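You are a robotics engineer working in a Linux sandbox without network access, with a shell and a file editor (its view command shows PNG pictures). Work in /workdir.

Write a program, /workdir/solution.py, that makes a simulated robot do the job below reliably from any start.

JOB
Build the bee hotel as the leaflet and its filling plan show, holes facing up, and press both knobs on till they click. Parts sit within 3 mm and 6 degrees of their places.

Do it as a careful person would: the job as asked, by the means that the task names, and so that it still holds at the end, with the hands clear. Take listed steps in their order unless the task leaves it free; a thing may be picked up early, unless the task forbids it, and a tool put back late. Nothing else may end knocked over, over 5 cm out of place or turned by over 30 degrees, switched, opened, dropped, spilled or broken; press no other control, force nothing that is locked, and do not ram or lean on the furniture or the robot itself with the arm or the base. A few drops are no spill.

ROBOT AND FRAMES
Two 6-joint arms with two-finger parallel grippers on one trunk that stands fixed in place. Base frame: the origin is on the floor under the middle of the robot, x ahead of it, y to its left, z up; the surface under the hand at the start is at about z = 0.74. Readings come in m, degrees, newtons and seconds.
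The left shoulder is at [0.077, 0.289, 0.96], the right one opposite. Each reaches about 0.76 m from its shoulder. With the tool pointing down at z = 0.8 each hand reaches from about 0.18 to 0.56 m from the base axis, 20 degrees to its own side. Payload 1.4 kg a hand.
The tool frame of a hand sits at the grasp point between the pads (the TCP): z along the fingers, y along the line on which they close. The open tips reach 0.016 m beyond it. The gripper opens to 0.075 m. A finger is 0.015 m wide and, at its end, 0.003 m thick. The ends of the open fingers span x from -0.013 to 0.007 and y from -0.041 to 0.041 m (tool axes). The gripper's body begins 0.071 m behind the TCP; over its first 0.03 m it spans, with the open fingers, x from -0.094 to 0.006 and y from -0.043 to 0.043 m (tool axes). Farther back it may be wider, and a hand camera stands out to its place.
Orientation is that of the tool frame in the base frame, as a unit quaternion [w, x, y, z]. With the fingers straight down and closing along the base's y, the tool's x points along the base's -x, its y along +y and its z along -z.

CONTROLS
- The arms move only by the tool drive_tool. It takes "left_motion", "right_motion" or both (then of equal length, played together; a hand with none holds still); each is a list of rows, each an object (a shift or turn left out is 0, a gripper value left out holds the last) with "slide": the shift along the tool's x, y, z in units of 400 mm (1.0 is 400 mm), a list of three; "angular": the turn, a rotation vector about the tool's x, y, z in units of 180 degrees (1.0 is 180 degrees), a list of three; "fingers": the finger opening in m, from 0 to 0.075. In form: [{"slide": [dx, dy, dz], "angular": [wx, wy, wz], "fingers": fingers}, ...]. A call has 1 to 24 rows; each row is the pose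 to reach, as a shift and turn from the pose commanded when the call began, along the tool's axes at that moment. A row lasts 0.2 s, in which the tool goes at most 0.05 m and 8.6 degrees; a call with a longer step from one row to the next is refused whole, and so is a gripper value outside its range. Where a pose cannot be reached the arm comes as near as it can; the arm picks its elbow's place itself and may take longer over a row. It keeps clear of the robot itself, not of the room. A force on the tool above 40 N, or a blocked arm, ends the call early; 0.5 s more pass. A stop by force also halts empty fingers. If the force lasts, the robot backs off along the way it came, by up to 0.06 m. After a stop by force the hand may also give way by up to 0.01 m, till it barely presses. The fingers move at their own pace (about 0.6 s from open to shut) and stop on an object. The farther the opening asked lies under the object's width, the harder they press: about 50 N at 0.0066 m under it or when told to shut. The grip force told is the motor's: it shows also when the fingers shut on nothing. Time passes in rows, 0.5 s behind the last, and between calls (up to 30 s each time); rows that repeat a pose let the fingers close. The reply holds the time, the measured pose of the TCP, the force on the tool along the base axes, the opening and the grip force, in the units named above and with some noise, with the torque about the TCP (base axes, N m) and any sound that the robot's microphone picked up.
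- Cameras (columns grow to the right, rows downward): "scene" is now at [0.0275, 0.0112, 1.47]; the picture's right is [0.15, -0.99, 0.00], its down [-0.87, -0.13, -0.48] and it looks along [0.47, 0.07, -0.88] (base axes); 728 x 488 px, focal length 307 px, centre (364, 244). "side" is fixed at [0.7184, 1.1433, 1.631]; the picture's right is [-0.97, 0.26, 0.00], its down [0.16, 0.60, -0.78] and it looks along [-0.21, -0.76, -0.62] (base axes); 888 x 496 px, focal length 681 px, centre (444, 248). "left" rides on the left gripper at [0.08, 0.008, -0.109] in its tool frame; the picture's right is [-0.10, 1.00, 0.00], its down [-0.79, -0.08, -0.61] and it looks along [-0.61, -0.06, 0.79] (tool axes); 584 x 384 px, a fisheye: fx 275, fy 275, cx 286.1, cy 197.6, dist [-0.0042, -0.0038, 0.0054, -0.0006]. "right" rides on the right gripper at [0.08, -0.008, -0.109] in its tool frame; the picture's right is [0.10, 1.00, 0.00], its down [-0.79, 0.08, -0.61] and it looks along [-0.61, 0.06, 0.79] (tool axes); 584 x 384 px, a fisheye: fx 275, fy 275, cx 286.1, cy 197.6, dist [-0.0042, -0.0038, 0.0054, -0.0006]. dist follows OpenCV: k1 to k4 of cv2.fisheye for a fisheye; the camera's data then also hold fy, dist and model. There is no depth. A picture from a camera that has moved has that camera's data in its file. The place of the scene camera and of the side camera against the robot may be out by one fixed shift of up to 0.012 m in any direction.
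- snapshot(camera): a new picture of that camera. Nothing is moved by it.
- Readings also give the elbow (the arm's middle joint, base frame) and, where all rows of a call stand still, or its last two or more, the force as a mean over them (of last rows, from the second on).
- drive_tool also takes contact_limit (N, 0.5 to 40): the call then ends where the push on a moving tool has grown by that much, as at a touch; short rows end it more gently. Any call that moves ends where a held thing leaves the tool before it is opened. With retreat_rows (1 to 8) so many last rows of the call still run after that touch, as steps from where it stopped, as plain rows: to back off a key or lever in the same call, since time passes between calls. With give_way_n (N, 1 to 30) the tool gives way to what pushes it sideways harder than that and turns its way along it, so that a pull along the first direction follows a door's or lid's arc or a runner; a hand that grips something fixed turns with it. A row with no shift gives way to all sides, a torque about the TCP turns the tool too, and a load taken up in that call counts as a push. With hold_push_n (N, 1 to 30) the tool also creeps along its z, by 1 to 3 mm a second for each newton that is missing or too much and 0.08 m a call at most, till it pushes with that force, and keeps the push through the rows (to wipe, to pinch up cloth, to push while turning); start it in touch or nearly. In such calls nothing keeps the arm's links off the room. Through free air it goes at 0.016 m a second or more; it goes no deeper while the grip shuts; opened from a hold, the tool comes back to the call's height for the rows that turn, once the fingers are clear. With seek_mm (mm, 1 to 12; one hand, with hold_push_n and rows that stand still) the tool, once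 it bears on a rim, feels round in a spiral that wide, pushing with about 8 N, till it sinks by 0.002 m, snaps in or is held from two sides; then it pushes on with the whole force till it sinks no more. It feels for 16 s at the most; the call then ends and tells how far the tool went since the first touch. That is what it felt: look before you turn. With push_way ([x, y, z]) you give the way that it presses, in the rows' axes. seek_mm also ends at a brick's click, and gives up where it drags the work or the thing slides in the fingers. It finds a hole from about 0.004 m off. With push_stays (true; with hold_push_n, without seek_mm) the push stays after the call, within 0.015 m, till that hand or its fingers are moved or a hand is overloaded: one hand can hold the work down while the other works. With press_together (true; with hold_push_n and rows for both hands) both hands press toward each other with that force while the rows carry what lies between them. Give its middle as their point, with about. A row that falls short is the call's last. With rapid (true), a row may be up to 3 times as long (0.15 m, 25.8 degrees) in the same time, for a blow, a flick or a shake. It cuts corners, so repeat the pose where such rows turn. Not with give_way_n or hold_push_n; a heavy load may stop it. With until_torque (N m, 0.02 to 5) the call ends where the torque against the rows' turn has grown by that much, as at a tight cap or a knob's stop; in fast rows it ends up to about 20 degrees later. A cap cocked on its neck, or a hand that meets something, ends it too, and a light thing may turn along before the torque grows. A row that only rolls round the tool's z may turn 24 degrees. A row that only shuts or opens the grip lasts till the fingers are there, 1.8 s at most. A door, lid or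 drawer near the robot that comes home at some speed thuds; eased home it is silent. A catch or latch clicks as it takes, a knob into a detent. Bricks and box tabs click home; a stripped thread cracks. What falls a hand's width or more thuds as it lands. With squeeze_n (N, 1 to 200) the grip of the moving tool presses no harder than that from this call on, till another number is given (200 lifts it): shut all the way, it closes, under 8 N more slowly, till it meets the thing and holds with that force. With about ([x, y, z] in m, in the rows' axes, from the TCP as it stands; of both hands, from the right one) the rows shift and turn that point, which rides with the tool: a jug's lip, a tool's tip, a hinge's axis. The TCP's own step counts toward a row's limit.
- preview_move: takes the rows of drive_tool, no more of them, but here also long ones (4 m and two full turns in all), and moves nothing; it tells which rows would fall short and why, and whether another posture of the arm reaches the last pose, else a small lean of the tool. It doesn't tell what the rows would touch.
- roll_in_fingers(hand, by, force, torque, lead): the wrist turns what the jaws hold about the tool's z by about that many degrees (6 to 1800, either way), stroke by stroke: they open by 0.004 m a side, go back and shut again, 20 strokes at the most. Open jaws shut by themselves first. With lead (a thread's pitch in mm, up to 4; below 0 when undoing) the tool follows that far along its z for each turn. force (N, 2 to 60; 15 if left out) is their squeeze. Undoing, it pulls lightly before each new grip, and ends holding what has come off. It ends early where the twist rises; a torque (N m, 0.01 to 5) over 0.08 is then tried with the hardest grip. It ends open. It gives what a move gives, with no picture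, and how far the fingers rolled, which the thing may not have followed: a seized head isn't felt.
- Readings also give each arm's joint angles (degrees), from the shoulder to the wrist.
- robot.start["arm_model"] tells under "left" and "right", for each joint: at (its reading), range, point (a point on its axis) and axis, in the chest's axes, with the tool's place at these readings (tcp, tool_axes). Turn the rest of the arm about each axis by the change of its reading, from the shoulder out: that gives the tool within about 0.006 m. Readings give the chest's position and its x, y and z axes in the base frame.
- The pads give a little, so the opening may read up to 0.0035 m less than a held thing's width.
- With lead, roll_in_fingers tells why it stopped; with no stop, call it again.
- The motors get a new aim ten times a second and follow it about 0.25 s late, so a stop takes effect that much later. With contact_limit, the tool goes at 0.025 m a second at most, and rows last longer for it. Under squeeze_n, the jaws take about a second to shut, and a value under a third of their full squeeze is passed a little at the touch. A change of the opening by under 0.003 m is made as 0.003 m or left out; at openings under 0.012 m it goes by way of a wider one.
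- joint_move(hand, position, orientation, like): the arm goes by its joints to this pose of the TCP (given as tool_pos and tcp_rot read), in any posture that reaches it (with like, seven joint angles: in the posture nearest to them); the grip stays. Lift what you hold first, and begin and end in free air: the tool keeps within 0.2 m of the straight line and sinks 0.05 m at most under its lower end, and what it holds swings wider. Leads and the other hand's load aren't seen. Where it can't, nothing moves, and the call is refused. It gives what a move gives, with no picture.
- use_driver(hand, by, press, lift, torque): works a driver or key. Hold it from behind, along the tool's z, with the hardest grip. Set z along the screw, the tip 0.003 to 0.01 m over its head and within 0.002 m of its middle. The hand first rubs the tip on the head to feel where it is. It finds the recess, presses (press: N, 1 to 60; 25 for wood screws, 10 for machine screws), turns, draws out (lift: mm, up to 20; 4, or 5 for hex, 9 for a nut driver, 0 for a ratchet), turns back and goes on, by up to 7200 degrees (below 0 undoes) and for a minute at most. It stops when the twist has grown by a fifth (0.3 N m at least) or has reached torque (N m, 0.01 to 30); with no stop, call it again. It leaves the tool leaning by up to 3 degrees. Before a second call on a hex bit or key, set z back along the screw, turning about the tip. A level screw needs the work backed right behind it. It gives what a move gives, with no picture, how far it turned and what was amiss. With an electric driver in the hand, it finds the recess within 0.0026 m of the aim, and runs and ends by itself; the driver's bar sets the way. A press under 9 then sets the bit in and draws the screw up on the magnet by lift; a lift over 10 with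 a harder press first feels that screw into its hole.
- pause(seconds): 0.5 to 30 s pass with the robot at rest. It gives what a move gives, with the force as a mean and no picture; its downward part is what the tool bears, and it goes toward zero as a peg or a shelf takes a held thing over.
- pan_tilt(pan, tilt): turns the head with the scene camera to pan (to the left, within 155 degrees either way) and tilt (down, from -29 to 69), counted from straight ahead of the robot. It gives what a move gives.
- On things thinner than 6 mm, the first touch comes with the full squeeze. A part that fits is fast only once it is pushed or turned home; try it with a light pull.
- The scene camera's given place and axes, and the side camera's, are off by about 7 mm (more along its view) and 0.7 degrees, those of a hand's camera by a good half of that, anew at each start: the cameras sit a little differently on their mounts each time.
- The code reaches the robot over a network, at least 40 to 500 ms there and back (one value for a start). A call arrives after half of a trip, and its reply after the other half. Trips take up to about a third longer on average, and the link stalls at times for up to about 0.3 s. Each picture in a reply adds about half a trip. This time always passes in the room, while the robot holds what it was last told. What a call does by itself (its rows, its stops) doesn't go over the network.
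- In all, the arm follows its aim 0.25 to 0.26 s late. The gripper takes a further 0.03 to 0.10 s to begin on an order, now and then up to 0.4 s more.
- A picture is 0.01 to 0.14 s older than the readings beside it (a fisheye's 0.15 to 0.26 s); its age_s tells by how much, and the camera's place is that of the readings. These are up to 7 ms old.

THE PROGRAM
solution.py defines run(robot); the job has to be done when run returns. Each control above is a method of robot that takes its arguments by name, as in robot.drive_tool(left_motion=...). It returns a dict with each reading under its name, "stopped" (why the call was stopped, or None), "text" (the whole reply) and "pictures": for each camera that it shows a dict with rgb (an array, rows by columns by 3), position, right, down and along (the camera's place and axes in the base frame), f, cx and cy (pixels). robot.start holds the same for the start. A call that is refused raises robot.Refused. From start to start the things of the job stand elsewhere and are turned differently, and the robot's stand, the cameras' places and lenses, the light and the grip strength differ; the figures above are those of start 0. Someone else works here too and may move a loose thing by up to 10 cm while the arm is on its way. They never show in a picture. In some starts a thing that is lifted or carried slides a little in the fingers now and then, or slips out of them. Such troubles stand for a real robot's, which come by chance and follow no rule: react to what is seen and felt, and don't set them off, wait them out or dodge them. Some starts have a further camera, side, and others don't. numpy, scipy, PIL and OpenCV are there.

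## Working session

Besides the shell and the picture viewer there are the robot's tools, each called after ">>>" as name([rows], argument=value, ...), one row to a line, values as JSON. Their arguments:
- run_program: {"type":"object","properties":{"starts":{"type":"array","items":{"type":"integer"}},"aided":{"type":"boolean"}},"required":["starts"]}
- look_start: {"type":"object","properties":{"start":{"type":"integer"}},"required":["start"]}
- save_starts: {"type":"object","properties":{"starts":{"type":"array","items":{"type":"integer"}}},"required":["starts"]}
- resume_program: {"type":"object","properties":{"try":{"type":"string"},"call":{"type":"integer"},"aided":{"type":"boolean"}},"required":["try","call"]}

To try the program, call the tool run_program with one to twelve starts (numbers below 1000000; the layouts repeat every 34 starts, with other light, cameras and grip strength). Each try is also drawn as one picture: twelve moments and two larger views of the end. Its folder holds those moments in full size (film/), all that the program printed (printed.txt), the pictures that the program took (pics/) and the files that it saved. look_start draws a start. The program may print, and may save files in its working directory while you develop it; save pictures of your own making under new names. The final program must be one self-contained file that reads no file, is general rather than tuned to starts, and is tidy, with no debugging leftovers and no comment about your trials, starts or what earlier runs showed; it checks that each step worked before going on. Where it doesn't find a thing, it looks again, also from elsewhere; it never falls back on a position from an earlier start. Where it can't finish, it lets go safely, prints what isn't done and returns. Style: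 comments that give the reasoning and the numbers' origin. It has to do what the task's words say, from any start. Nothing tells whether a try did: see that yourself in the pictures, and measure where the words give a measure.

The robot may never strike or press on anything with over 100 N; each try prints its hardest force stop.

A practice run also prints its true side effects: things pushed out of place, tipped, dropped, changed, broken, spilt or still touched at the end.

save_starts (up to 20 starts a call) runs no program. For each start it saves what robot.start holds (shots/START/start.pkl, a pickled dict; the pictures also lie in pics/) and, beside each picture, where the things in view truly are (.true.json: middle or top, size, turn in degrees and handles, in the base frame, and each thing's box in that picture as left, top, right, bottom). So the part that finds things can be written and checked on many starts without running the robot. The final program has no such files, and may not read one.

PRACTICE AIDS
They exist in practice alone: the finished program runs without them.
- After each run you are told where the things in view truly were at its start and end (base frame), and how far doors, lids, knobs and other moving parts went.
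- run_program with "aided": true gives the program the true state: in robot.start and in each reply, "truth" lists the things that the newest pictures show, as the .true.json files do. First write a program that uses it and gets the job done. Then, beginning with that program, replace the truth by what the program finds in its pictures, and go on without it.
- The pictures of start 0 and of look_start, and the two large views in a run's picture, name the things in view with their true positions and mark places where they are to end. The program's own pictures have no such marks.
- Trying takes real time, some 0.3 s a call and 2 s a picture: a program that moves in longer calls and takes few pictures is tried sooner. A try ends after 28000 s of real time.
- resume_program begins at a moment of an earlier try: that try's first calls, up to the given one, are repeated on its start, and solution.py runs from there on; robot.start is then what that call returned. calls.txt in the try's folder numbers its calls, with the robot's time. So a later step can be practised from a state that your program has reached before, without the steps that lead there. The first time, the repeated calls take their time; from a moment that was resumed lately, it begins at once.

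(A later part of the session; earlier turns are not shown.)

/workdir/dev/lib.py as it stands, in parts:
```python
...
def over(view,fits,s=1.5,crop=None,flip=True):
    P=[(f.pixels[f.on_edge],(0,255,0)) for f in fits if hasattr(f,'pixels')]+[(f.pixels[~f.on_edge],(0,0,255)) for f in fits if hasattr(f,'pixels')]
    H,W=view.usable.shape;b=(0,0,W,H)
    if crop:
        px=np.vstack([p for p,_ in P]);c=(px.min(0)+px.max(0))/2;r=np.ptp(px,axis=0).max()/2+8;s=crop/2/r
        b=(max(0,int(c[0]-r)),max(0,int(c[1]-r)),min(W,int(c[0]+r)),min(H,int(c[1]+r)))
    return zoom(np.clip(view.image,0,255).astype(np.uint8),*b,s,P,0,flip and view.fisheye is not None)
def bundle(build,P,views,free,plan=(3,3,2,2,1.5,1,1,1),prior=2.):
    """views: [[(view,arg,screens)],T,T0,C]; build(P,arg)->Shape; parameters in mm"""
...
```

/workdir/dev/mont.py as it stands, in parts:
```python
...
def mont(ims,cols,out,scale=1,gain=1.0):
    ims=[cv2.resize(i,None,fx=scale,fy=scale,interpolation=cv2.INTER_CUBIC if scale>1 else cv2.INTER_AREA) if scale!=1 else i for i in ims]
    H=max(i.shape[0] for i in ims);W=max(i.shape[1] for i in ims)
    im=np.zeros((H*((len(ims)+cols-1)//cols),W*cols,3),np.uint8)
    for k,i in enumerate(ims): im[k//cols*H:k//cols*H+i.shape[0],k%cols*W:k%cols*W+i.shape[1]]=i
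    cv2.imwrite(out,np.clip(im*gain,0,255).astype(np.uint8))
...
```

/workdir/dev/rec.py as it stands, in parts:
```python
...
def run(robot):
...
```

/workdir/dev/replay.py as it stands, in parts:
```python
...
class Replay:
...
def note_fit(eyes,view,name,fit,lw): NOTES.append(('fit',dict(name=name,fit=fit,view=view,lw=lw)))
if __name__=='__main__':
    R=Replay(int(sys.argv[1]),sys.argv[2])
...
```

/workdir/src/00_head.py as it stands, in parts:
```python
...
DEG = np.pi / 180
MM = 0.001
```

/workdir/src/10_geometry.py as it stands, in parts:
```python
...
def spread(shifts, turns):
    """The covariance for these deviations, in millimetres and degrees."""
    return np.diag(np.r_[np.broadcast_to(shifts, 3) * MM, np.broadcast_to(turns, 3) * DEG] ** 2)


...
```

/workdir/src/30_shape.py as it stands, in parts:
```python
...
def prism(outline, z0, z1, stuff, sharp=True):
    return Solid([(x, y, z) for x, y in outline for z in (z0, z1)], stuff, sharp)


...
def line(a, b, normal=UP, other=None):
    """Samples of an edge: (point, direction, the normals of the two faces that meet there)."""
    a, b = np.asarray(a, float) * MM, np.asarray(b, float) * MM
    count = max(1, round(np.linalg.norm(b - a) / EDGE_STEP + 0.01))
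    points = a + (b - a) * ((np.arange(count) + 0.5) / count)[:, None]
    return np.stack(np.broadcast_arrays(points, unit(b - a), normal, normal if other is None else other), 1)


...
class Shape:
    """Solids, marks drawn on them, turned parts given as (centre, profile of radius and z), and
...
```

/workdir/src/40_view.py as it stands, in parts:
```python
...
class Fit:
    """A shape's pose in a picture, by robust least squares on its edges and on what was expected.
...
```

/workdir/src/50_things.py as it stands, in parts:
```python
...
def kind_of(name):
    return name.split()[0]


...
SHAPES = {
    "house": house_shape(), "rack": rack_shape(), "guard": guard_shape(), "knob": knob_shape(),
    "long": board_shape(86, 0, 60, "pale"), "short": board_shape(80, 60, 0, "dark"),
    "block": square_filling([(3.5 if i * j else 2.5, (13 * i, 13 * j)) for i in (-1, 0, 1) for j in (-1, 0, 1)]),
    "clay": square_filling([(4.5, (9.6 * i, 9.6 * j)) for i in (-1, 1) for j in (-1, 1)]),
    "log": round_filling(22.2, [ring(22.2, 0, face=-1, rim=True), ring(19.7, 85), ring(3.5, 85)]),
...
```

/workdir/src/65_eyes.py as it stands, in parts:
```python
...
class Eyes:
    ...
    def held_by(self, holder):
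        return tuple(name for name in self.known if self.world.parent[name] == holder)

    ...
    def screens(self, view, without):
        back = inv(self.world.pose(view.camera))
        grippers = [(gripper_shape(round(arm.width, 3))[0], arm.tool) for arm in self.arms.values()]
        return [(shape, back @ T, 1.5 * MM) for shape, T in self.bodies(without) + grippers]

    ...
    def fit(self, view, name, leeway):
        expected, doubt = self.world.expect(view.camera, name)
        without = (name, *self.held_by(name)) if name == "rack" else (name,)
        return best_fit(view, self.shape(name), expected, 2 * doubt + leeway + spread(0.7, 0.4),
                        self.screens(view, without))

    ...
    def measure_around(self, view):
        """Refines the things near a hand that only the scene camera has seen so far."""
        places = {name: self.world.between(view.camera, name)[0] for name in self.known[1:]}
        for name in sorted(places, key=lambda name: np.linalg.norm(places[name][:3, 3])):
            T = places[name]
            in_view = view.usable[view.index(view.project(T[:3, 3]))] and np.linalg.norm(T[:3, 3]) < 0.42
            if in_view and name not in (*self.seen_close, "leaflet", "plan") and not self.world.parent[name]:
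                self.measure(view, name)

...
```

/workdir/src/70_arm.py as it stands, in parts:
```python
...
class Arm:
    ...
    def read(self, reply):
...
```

View /workdir/tmp/a.png

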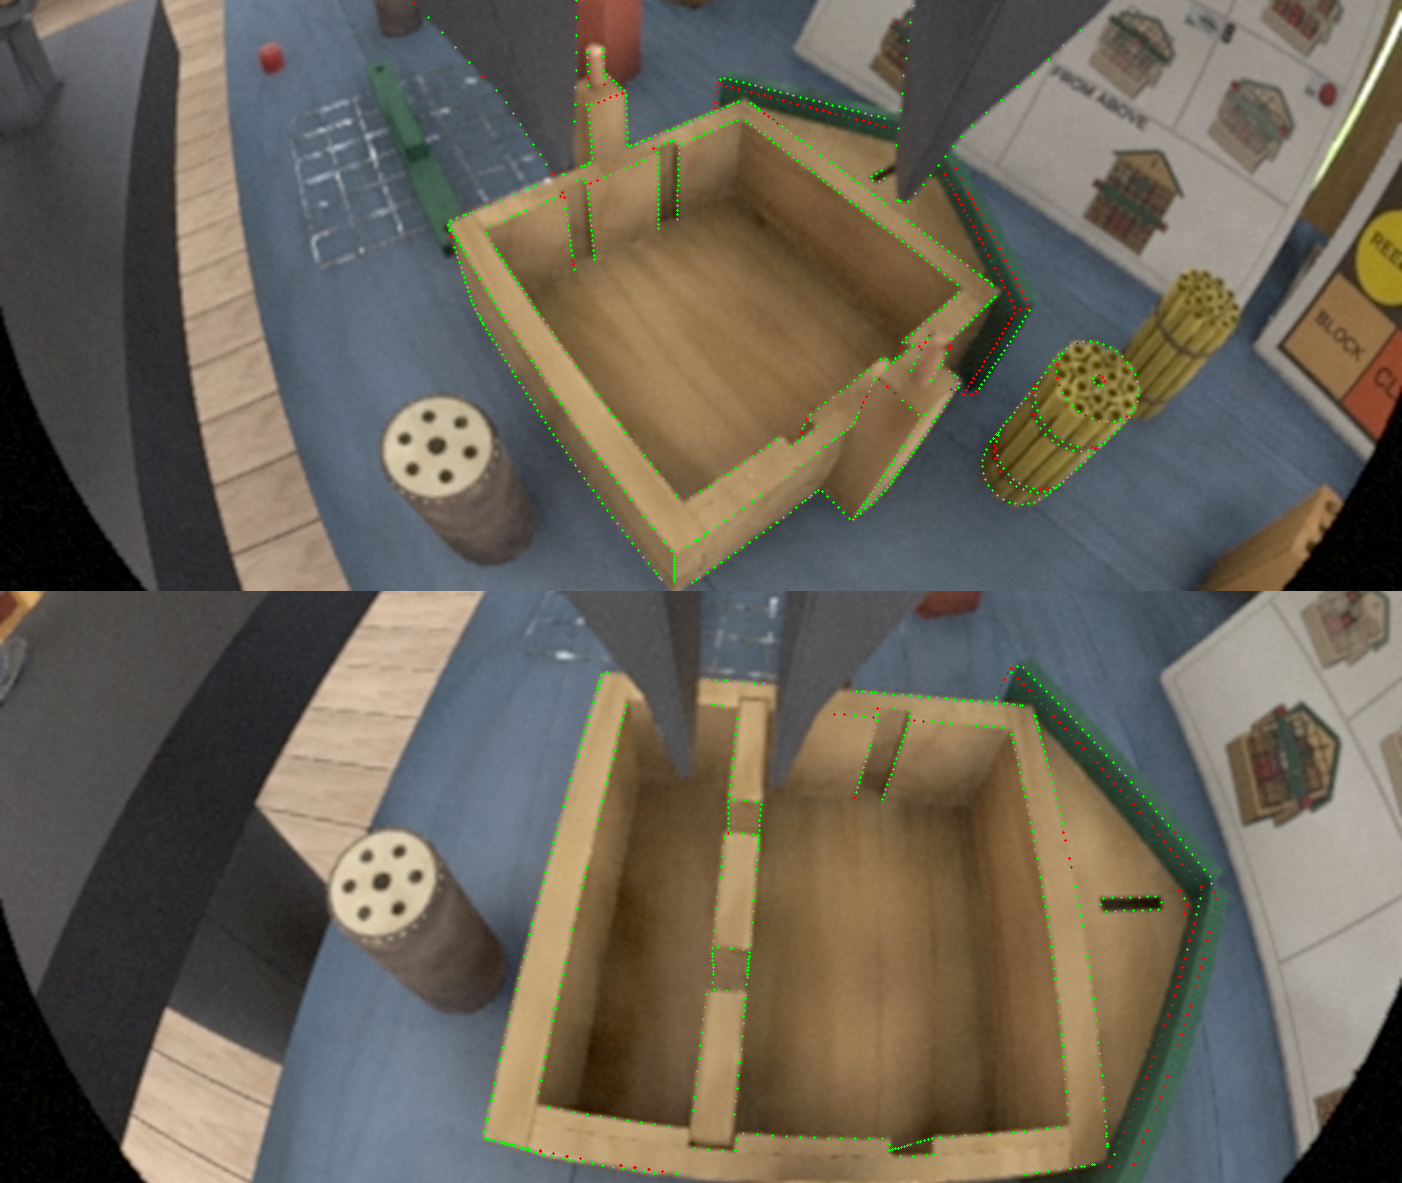

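```bash
cd /workdir && cat > tmp/roof.py <<'E'
exec(open('/workdir/dev/replay.py').read().split("if __name__")[0])
REC=[]
def note_fit(eyes,view,name,fit,lw):
    if name in eyes.known and view.camera!='scene camera' and fit.match>.55: REC.append((name,view,fit.pose,eyes.screens(view,(name,)),eyes.world.parent[name],len(eyes.held_by('house'))))
for s in (35,38):
    try: run(Replay(12,s))
    except Exception as e: print(repr(e))
H=[r for r in REC if r[0]=='house'];H=[r for r in H if r[5]<=4]
def house(P,arg):
    solids=[s for s in SHAPES['house'].solids if s.stuff not in('roof','gable')]
    a=P['ang']*DEG;d=np.array([-np.sin(a),np.cos(a)]);n=np.array([np.cos(a),np.sin(a)])
    solids.append(prism([(95,-(P['xi']+.5-95)/np.tan(a)),(P['xi']+.5,0),(95,(P['xi']+.5-95)/np.tan(a))],0,P['g'],'gable'))
    for s in (1,-1):
        i=np.array([P['xi'],0]);o=np.array([P['xi']+P['t']/np.cos(a),0]);e=i+d*P['len']
        solids.append(prism([p*[1,s] for p in (i-d*.5,e,e+n*P['t'],o-d*.5)],0,P['h'],'roof'))
    slot=[(P['s0'],-P['sw'],P['g']),(P['s1'],-P['sw'],P['g']),(P['s1'],P['sw'],P['g']),(P['s0'],P['sw'],P['g'])]
    return Shape(solids,[line(slot[i-1],slot[i]) for i in range(4)],SHAPES['house'].turned)
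C=spread(2,1)
for P in (dict(xi=156,t=8,ang=32,len=128,h=76,g=64.5,s0=107,s1=136.7,sw=2.8),):
    V=[[[(r[1],0,r[3])],r[2].copy(),r[2],C] for r in H]
    P=bundle(house,P,V,list(P),plan=(4,4,3,3,2,2,1.5,1,1,1),prior=4)
S=house(P,0);fs=[(r[1],Fit(r[1],S,v[1],C,r[3])) for r,v in zip(H,V)];print([round(f.match,2) for _,f in fs]);print([(s.corners[::2,:2]/MM).round(1) for s in S.solids[-3:-1]])
mont([over(v,[f],1.3) for v,f in fs[1:30:5]],2,'tmp/a.png')
pickle.dump([r for r in REC if kind_of(r[0]) in('guard','reeds')],open('tmp/rec.pkl','wb'))
E
time python3 tmp/roof.py
```

```text
Diverged('call 21: snapshot instead of drive_tool')
Diverged('call 21: snapshot instead of drive_tool')
q 0.922 xi=154.02(0.64) t=8.36(0.21) ang=31.50(0.23) len=128.14(0.35) h=79.39(0.32) g=64.33(0.63) s0=107.04(1.17) s1=136.70(4.00) sw=2.78(0.37)
[np.float64(0.91), np.float64(0.91), np.float64(0.94), np.float64(0.93)]
[array([[ 95. , -97.1],
       [154.5,   0. ],
       [ 95. ,  97.1]]), array([[154.3,  -0.4],
       [ 87.1, 109.3],
       [ 94.2, 113.6],
       [164.1,  -0.4]])]
real	0m25.346s
user	0m36.573s
sys	0m0.744s
```

View /workdir/tmp/a.png

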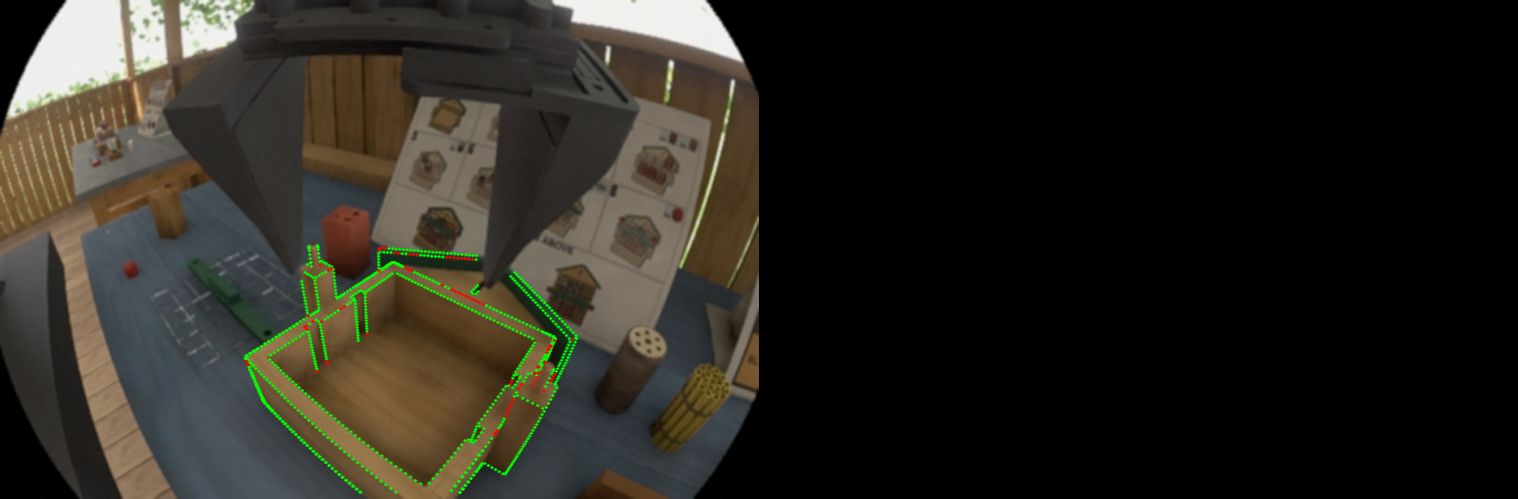

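```bash
cd /workdir && wc -l src/*.py dev/*.py && cat src/00_head.py src/10_geometry.py src/20_kin.py
```

```text
    14 src/00_head.py
    75 src/10_geometry.py
    76 src/20_kin.py
   142 src/30_shape.py
   146 src/40_view.py
   114 src/50_things.py
   113 src/55_find.py
    95 src/60_map.py
   180 src/65_eyes.py
   106 src/70_arm.py
   110 src/80_plan.py
   274 src/90_build.py
    37 dev/all0.py
    48 dev/base0.py
    28 dev/cam0.py
    50 dev/collect.py
    20 dev/collect2.py
     8 dev/ed.py
   124 dev/fit0.py
    13 dev/fits.py
    13 dev/house0.py
    29 dev/kin0.py
    67 dev/lib.py
    17 dev/mont.py
     3 dev/opt.py
    35 dev/rec.py
    28 dev/replay.py
    28 dev/show.py
    14 dev/zoom.py
  2007 total
"""Builds the bee hotel."""

import functools
import itertools

import cv2
import numpy as np
from scipy.spatial import ConvexHull
from scipy.spatial.transform import Rotation

DEG = np.pi / 180
MM = 0.001


# ---------------------------------------------------------------------------------------------
# Rigid motions.  A pose is a 4 x 4 matrix; a small motion is (shift, rotation vector).
# ---------------------------------------------------------------------------------------------

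def unit(v):
    v = np.asarray(v, float)
    return v / (np.linalg.norm(v, axis=-1, keepdims=True) + 1e-12)


def turn(axis, angle):
    """Rotation matrices about axis 0, 1 or 2, for one angle or an array of them."""
    c, s = np.cos(angle), np.sin(angle)
    i, j = (axis + 1) % 3, (axis + 2) % 3
    R = np.zeros(np.shape(angle) + (3, 3))
    R[..., axis, axis] = 1
    R[..., i, i], R[..., j, j], R[..., i, j], R[..., j, i] = c, c, -s, s
    return R


def pose(p=(0, 0, 0), R=np.eye(3)):
    p, R = np.asarray(p, float), np.asarray(R, float)
    T = np.zeros(np.broadcast_shapes(p.shape[:-1], R.shape[:-2]) + (4, 4))
    T[..., :3, :3], T[..., :3, 3], T[..., 3, 3] = R, p, 1
    return T


def inv(T):
    R = np.swapaxes(T[..., :3, :3], -1, -2)
    return pose(-(R @ T[..., :3, 3:])[..., 0], R)


def put(T, points):
    return np.asarray(points) @ np.swapaxes(T[..., :3, :3], -1, -2) + (
        T[..., None, :3, 3] if T.ndim > 2 else T[:3, 3])


def motion(d):
    return pose(d[..., :3], Rotation.from_rotvec(d[..., 3:]).as_matrix())


def motion_of(T):
    return np.r_[T[:3, 3], Rotation.from_matrix(T[:3, :3]).as_rotvec()]


def blend(A, B, t):
    """The pose a fraction t of the straight way from A to B."""
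    w = Rotation.from_matrix(B[:3, :3] @ A[:3, :3].T).as_rotvec()
    return pose(A[:3, 3] + t * (B[:3, 3] - A[:3, 3]), Rotation.from_rotvec(t * w).as_matrix() @ A[:3, :3])


def adjoint(T):
    """Carries a small motion along T's own axes over into the outer frame."""
    A = np.zeros((6, 6))
    A[:3, :3] = A[3:, 3:] = T[:3, :3]
    A[:3, 3:] = np.cross(T[:3, 3], T[:3, :3].T).T
    return A


def spread(shifts, turns):
    """The covariance for these deviations, in millimetres and degrees."""
    return np.diag(np.r_[np.broadcast_to(shifts, 3) * MM, np.broadcast_to(turns, 3) * DEG] ** 2)


def yaw_of(T):
    return np.arctan2(T[1, 0], T[0, 0])


def wrap(angle, period=2 * np.pi):
    return (angle + period / 2) % period - period / 2


def shifted(T, v):
    return pose(v) @ T


# ---------------------------------------------------------------------------------------------
# Kinematics.  Lengths and ranges are those of robot.start["arm_model"], turned to the posture
# "upper arm up, forearm ahead, fingers down", from which the six angles q are counted here:
# base yaw, three parallel pitches, a sideways swing of the wrist and the hand's roll.
# ---------------------------------------------------------------------------------------------

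SIDE = {"left": 1, "right": -1}
DOWN = np.diag([-1.0, 1.0, -1.0])               # the tool's axes with the fingers straight down
SHOULDER_OUT, UPPER_ARM, WRIST_DROP = 0.02, 0.264, 0.074
FOREARM = np.array([0.245, 0.0, 0.06])
WRIST_TO_TCP = np.array([-0.044, 0.0, -0.1663])
# The elbow is straight at -76 degrees; it is kept 12 degrees short of that.  The other ranges
# keep 4 degrees in hand for the lead that friction asks for.
Q_LOW = np.array([-140, -60, -64, -170, -80, -114]) * DEG
Q_HIGH = np.array([140, 110, 75, -5, 80, 114]) * DEG


def arm_base(hand):
    return np.array([0.06, 0.3 * SIDE[hand], 0.96])


def forward(hand, q):
    pitch = np.cumsum(q[..., 1:4], axis=-1)
    reach = (turn(1, pitch[..., 0])[..., 2] * UPPER_ARM + turn(1, pitch[..., 1]) @ FOREARM
             - turn(1, pitch[..., 2])[..., 2] * WRIST_DROP + [SHOULDER_OUT, 0, 0])
    yaw = turn(2, q[..., 0])
    R = yaw @ turn(1, pitch[..., 2]) @ turn(0, q[..., 4]) @ turn(2, q[..., 5])
    return pose(arm_base(hand) + (yaw @ reach[..., None])[..., 0] + R @ WRIST_TO_TCP, R @ DOWN)


def inverse(hand, T, least_bend=0.0):
    """Angles (elbow up) for tool poses T.  A pose too far off is drawn in, at the same height."""
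    R = T[..., :3, :3] @ DOWN
    wrist = T[..., :3, 3] - R @ WRIST_TO_TCP - arm_base(hand)
    yaw = np.arctan2(wrist[..., 1], wrist[..., 0])
    M = turn(2, -yaw) @ R
    pitch = np.arctan2(M[..., 0, 2], M[..., 2, 2])
    out = np.hypot(wrist[..., 0], wrist[..., 1]) - SHOULDER_OUT + WRIST_DROP * np.sin(pitch)
    up = wrist[..., 2] + WRIST_DROP * np.cos(pitch)
    fore = np.linalg.norm(FOREARM)
    longest = UPPER_ARM ** 2 + fore ** 2 + 2 * UPPER_ARM * fore * np.cos(least_bend)
    out = np.minimum(out, np.sqrt(np.maximum(longest - up ** 2, 0)))
    bend = np.arccos(np.clip((out ** 2 + up ** 2 - UPPER_ARM ** 2 - fore ** 2) / (2 * UPPER_ARM * fore), -1, 1))
    shoulder = np.arctan2(out, up) - np.arctan2(fore * np.sin(bend), UPPER_ARM + fore * np.cos(bend))
    elbow = bend - np.arctan2(FOREARM[0], FOREARM[2])
    return np.stack([yaw, shoulder, elbow, pitch - shoulder - elbow,
                     -np.arcsin(np.clip(M[..., 1, 2], -1, 1)), np.arctan2(M[..., 1, 0], M[..., 1, 1])], -1)


def nearest_angles(hand, T):
    """Angles for T where it can be reached; else the hand comes in, or swings forward, as it must."""
    return np.clip(inverse(hand, T, 14 * DEG), Q_LOW, Q_HIGH)


def slack(q):
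    """How far the angles are from the nearest end of their ranges; below 0 is out of reach."""
    return np.minimum(q - Q_LOW, Q_HIGH - q).min(-1)


def tool_turned(yaw, pitch):
    """Fingers down, turned by yaw, then swung forward (away from the hand's camera) by pitch."""
    return turn(2, yaw) @ turn(1, -np.asarray(pitch)) @ DOWN


def joint_motions(hand, q):
    """The small motion of the hand, in the base frame, for a turn of each joint (as columns)."""
    steps = forward(hand, q + 1e-6 * np.eye(6)) @ inv(forward(hand, q))
    return np.vstack([steps[:, :3, 3].T, steps[:, 2, 1], steps[:, 0, 2], steps[:, 1, 0]]) / 1e-6


def levers(hand, q, point):
    """How a point that rides with the hand shifts for a turn of each joint (as columns)."""
    motions = joint_motions(hand, q)
    return motions[:3] + np.cross(motions[3:].T, point).T
```

```bash
cd /workdir && cat src/30_shape.py src/40_view.py
```

```text
# ---------------------------------------------------------------------------------------------
# Shapes.  One description serves to find a thing by its edges, to tell what it hides, and to
# keep the hands off it.  Shapes are written in millimetres and kept in metres.
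# ---------------------------------------------------------------------------------------------

UP = np.array([0.0, 0.0, 1.0])
EDGE_STEP = 4 * MM                              # five to eight pixels in a hand's picture


class Solid:
    """A convex body.  Where two solids of the same stuff meet flush, no edge shows."""

    def __init__(self, corners, stuff, sharp=True):
        self.corners, self.stuff = np.asarray(corners, float) * MM, stuff
        hull = ConvexHull(self.corners)
        self.planes = np.unique(hull.equations.round(7), axis=0)
        self.low, self.high = self.corners.min(0), self.corners.max(0)
        self.edges = []
        for i in range(len(hull.simplices) if sharp else 0):
            for k, j in enumerate(hull.neighbors[i]):
                normals = hull.equations[[i, j], :3]
                if i < j and normals[0] @ normals[1] < 0.99:
                    self.edges.append(line(*self.corners[np.delete(hull.simplices[i], k)] / MM, *normals))

    def gaps(self, points):
        """Distances to the body: true over its faces and top edges, a little short elsewhere."""
        sides = self.planes[abs(self.planes[:, 2]) < 0.99]
        beside = (points @ sides[:, :3].T + sides[:, 3]).max(1)
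        above = np.maximum(points[:, 2] - self.high[2], self.low[2] - points[:, 2])
        return np.where((beside > 0) & (above > 0), np.hypot(beside, above), np.maximum(beside, above))


def prism(outline, z0, z1, stuff, sharp=True):
    return Solid([(x, y, z) for x, y in outline for z in (z0, z1)], stuff, sharp)


def box(x0, x1, y0, y1, z0, z1, stuff, sharp=True):
    return prism([(x0, y0), (x1, y0), (x1, y1), (x0, y1)], z0, z1, stuff, sharp)


def around(count):
    angle = np.arange(count) * 2 * np.pi / count
    return np.c_[np.cos(angle), np.sin(angle), 0 * angle]


def cylinder(radius, z0, z1, stuff, at=(0, 0)):
    return prism(around(12)[:, :2] * radius + at, z0, z1, stuff, sharp=False)


def line(a, b, normal=UP, other=None):
    """Samples of an edge: (point, direction, the normals of the two faces that meet there)."""
    a, b = np.asarray(a, float) * MM, np.asarray(b, float) * MM
    count = max(1, round(np.linalg.norm(b - a) / EDGE_STEP + 0.01))
    points = a + (b - a) * ((np.arange(count) + 0.5) / count)[:, None]
    return np.stack(np.broadcast_arrays(points, unit(b - a), normal, normal if other is None else other), 1)


def ring(radius, z, at=(0, 0), face=1, rim=False):
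    """Samples of a level circle on a top (face 1), a side (0) or a bottom (-1), or on its rim."""
    out = around(max(8, 4 * round(radius / 2.3)))
    normal = UP * face if face else out
    return np.stack(np.broadcast_arrays((out * radius + [*at, z]) * MM, np.cross(UP, out),
                                        normal, out if rim else normal), 1)


def stack_planes(groups):
    most = max(len(planes) for planes in groups)
    return np.array([np.pad(planes, ((0, most - len(planes)), (0, 0)), "edge") for planes in groups])


def distances(planes, points):
    """How far each point lies outside each solid, by its farthest plane; below 0 is inside."""
    flat = points @ planes[..., :3].reshape(-1, 3).T + planes[..., 3].ravel()
    return flat.reshape(points.shape[:-1] + planes.shape[:2]).max(-1)


def hidden(planes, eye, points, margin):
    """Which points are hidden from the eye by the solids, grown by the margin."""
    start = planes[..., :3] @ eye + planes[..., 3] - margin
    rate = ((points - eye) @ planes[..., :3].reshape(-1, 3).T).reshape((len(points),) + start.shape)
    crossing = -start / np.where(rate == 0, 1e-12, rate)
    enter, leave = np.where(rate < 0, crossing, 0).max(2), np.where(rate < 0, 1, crossing).min(2)
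    return (np.maximum(enter, 0) < np.minimum(leave, 1)).any(1)


def clearance(bodies, points, radii=0.0):
    """The least gap (up to 30 mm) between the bodies and each set of balls along the last axis."""
    gaps, reach = np.full(points.shape[:-1], 30 * MM) + radii, np.max(radii) + 30 * MM
    for shape, T in bodies:
        corners = put(T, shape.corners)
        near = ((points > corners.min(0) - reach) & (points < corners.max(0) + reach)).all(-1)
        if near.any():
            local = put(inv(T), points[near])
            gaps[near] = np.min([gaps[near]] + [solid.gaps(local) for solid in shape.bulk], 0)
    return (gaps - radii).min(-1)


class Shape:
    """Solids, marks drawn on them, turned parts given as (centre, profile of radius and z), and
    sheer solids, which hide nothing but must not be hit."""

    def __init__(self, solids, marks=(), turned=(), sheer=()):
        self.solids, self.turned = solids, turned
        self.planes = stack_planes([solid.planes for solid in solids])
        self.bulk = [*solids, *sheer]
        self.corners = np.vstack([solid.corners for solid in self.bulk])
        stuffs = np.array([solid.stuff for solid in solids] + [""])
        edges = list(marks)
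        for solid in solids:
            for samples in solid.edges:
                # What fills the three other quarters round an edge tells whether it shows.
                point, _, a, b = np.swapaxes(samples, 0, 1)
                inside = distances(self.planes, point + 0.4 * MM * np.array([a - b, b - a, a + b])) < 0
                one, two, across = stuffs[np.where(inside.any(2), inside.argmax(2), -1)]
                free = (across == "") & (one != solid.stuff) & (two != solid.stuff)
                joint = (across != "") & (across != solid.stuff) & ((one == "") | (two == ""))
                edges.append(samples[free | joint])
        self.edges = np.concatenate(edges) if edges else np.zeros((0, 4, 3))

    def outline(self, eye):
        """Points and directions of the edges and contours that show from the eye."""
        point, along, a, b = np.swapaxes(self.edges, 0, 1)
        faces = ((a * (eye - point)).sum(1) > 0) | ((b * (eye - point)).sum(1) > 0)
        points, directions = [point[faces]], [along[faces]]
        for at, profile in self.turned:
            at, profile = np.asarray(at) * MM, np.asarray(profile) * MM
            radius, z = ((profile[1:] + profile[:-1]) / 2).T
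            narrowing = -np.divide(*np.diff(profile, axis=0).T)
            dx, dy = eye[:2] - at
            graze = (radius + narrowing * (z - eye[2])) / np.hypot(dx, dy)
            for side in (1, -1):
                angle = np.arctan2(dy, dx) + side * np.arccos(np.clip(graze, -1, 1))
                out = np.c_[np.cos(angle), np.sin(angle)]
                contour = np.c_[at + out * radius[:, None], z]
                points.append(contour[abs(graze) < 1])
                directions.append(unit(np.cross(np.c_[out, narrowing], contour - eye))[abs(graze) < 1])
        points, directions = np.vstack(points), np.vstack(directions)
        shows = np.linalg.norm(np.cross(directions, unit(points - eye)), axis=1) > 0.2
        shows &= ~hidden(self.planes, eye, points, -0.3 * MM)
        return points[shows], directions[shows]


# ---------------------------------------------------------------------------------------------
# Pictures, and the fitting of a shape's edges to them.  Poses are in the camera's frame here
# (x to the picture's right, y down it, z ahead); their doubts are along the shape's own axes.
# ---------------------------------------------------------------------------------------------

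def camera_pose(picture):
    u, _, v = np.linalg.svd(np.array([picture["right"], picture["down"], picture["along"]], float).T)
    return pose(picture["position"], u @ v)


class View:
    def __init__(self, picture, camera=None):
        self.camera = camera
        self.focal = np.float32([picture["f"], picture.get("fy", picture["f"])])
        self.centre = np.float32([picture["cx"], picture["cy"]])
        self.fisheye = np.float32([1, *picture["dist"]])[::-1] if picture.get("model") == "fisheye" else None
        self.image = cv2.GaussianBlur(np.asarray(picture["rgb"], np.float32), (0, 0), 0.7)
        self.usable = np.zeros(self.image.shape[:2], bool)
        self.usable[4:-4, 4:-4] = True
        if self.fisheye is not None:            # its picture ends in black 290 pixels from the centre
            rows, columns = np.indices(self.usable.shape)
            self.usable &= np.hypot(columns - self.centre[0], rows - self.centre[1]) < 280
        self.fields = {}

    def project(self, points):
        if self.fisheye is None:
            return points[..., :2] / np.maximum(points[..., 2:], 1e-6) * self.focal + self.centre
        off = np.hypot(points[..., 0], points[..., 1]) + 1e-12
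        angle = np.arctan2(off, points[..., 2])
        angle = angle * np.polyval(self.fisheye, np.minimum(angle * angle, 2))
        return points[..., :2] * (angle / off)[..., None] * self.focal + self.centre

    def index(self, pixels):
        rows, columns = self.usable.shape
        return (np.clip(pixels[..., 1] + 0.5, 0, rows - 1).astype(int),
                np.clip(pixels[..., 0] + 0.5, 0, columns - 1).astype(int))

    def linearised(self, T, points, directions):
        """Pixels of edge points, the edges' normals, and how the pixels follow a small motion."""
        pixels = self.project(put(T, points))
        rate = np.stack([self.project(put(T, points + step)) - pixels for step in 1e-5 * np.eye(3)], -1) / 1e-5
        along = unit((rate @ directions[..., None])[..., 0])
        return pixels, along @ [[0, 1], [-1, 0]], np.concatenate([rate, np.cross(points[:, None], rate)], 2)

    def nearest_edges(self, pixels, normals, scatter):
        """Across each sample: how far off the likeliest edge lies, and its contrast."""
        across = np.arange(-2 * scatter - 3, 2 * scatter + 3.1, 0.5)
        along = normals @ [[0, 1], [-1, 0]]
        strip = (pixels[:, None, None] + normals[:, None, None] * across[:, None]
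                 + along[:, None, None] * np.arange(-2, 3)[:, None, None]).astype(np.float32)
        colours = cv2.remap(self.image, strip.reshape(len(pixels), -1, 2), None, cv2.INTER_LINEAR)
        colours = colours.reshape(strip.shape[:3] + (3,)).mean(1)
        contrast = np.linalg.norm(colours[:, 2:] - colours[:, :-2], axis=2)
        before, here, after, across = contrast[:, :-2], contrast[:, 1:-1], contrast[:, 2:], across[2:-2]
        appeal = ((here > before) & (here >= after)) * here / (here + 12) * np.exp(-(across / scatter) ** 2 / 4.5)
        best = np.arange(len(pixels)), appeal.argmax(1)
        bend = np.minimum(before - 2 * here + after, -1e-6)[best]
        offset = across[best[1]] + np.clip(0.25 * (before - after)[best] / bend, -0.25, 0.25)
        return offset, here[best] * (appeal[best] > 0)

    def edge_field(self, blur):
        """For eight directions, how much more edge there is near each pixel than around it."""
        if not self.fields:
            image = cv2.GaussianBlur(self.image, (0, 0), 0.8)
            gx, gy = cv2.Sobel(image, cv2.CV_32F, 1, 0) / 8, cv2.Sobel(image, cv2.CV_32F, 0, 1) / 8
            xx, xy, yy = (gx * gx).sum(2), (gx * gy).sum(2), (gy * gy).sum(2)
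            strength, angle = np.sqrt(xx + yy), np.arctan2(2 * xy, xx - yy) / 2
            self.fields[0] = [strength / (strength + 5) * np.cos(angle - np.float32(k * np.pi / 8)) ** 8
                              for k in range(8)]
        if blur not in self.fields:
            self.fields[blur] = self.usable * np.array([
                cv2.GaussianBlur(field, (0, 0), blur) - cv2.blur(field, (6 * blur + 13,) * 2)
                for field in self.fields[0]])
        return self.fields[blur]

    def showing(self, shape, T, screens):
        """The outline of a shape at T that lies in the picture and behind none of the screens."""
        points, directions = shape.outline(inv(T)[:3, 3])
        shows = self.usable[self.index(self.project(put(T, points)))]
        for screen, place, margin in screens:
            back = inv(place)
            shows[shows] = ~hidden(screen.planes, back[:3, 3], put(back @ T, points[shows]), margin)
        return points[shows], directions[shows]


FEWEST_SAMPLES = 12


def search(view, shape, T, doubt, screens):
    """The pose near T (doubt is its covariance) at which the outline lies best on edges."""
    points, directions = view.showing(shape, T, screens)
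    if len(points) < FEWEST_SAMPLES:
        return T
    every = 1 + len(points) // 250
    points = points[::every]
    _, normals, rate = view.linearised(T, points, directions[::every])
    way = np.round(np.arctan2(normals[:, 1], normals[:, 0]) / (np.pi / 8)).astype(int) % 8
    root = np.linalg.cholesky(doubt)
    sway = (rate @ root).reshape(-1, 6)
    size, axes = np.linalg.eigh(sway.T @ sway / len(points))
    size, root = np.sqrt(np.maximum(size, 1e-9)), root @ axes      # pixels for each deviation
    if size.max() < 1.5:
        return T
    random = np.random.default_rng(0)
    tries = random.normal(size=(3000, 6)) * np.where(size > 3, 1.2, 0.3)
    for blur in (5, 3, 2, 1)[0 if size.max() > 8 else 1:]:
        rows, columns = view.index(view.project(put(T @ motion(tries @ root.T), points).astype(np.float32)))
        score = view.edge_field(blur)[way, rows, columns].mean(1) * (1 - 0.01 * (tries ** 2).sum(1))
        best = tries[np.argsort(-score)[:25]]
        steps = random.normal(size=(1000, 6)) * np.minimum(0.6, 0.45 * blur / size)
        tries = np.vstack([best, np.repeat(best, 40, 0) + steps])
    return T @ motion(root @ best[0])


class Fit:
    """A shape's pose in a picture, by robust least squares on its edges and on what was expected.

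    weight and pull are the normal equations of the edges alone, about the pose found; match is
    the share of the outline that lies on an edge.
    """

    def __init__(self, view, shape, expected, doubt, screens=()):
        self.pose = search(view, shape, expected, doubt, screens)
        self.weight, self.pull, self.match, self.samples = np.zeros((6, 6)), np.zeros(6), 0.0, 0
        trust = np.linalg.inv(doubt)
        for scatter in (3, 2, 1.5, 1, 1):
            points, directions = view.showing(shape, self.pose, screens)
            self.samples = len(points)
            if self.samples < FEWEST_SAMPLES:
                self.match = 0.0
                return
            self.pixels, normals, rate = view.linearised(self.pose, points, directions)
            rate = (normals[:, None] @ rate)[:, 0]
            offset, contrast = view.nearest_edges(self.pixels, normals, scatter)
            back, step = motion_of(inv(self.pose) @ expected), np.zeros(6)
            for _ in range(4):
                # Faint edges (the grain is worth about 3 levels) and far ones count for little.
                share = contrast ** 2 / (contrast ** 2 + 36) / (1 + (2 * (offset - rate @ step) / scatter) ** 2) ** 2
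                self.weight = rate.T @ (rate * share[:, None])
                step = np.linalg.solve(self.weight + trust, rate.T @ (share * offset) + trust @ back)
            self.pose, offset = self.pose @ motion(step), offset - rate @ step
            self.pull = rate.T @ (share * offset)
            self.on_edge = (abs(offset) < 1) & (contrast > 4)
            self.match = self.on_edge.mean()
```

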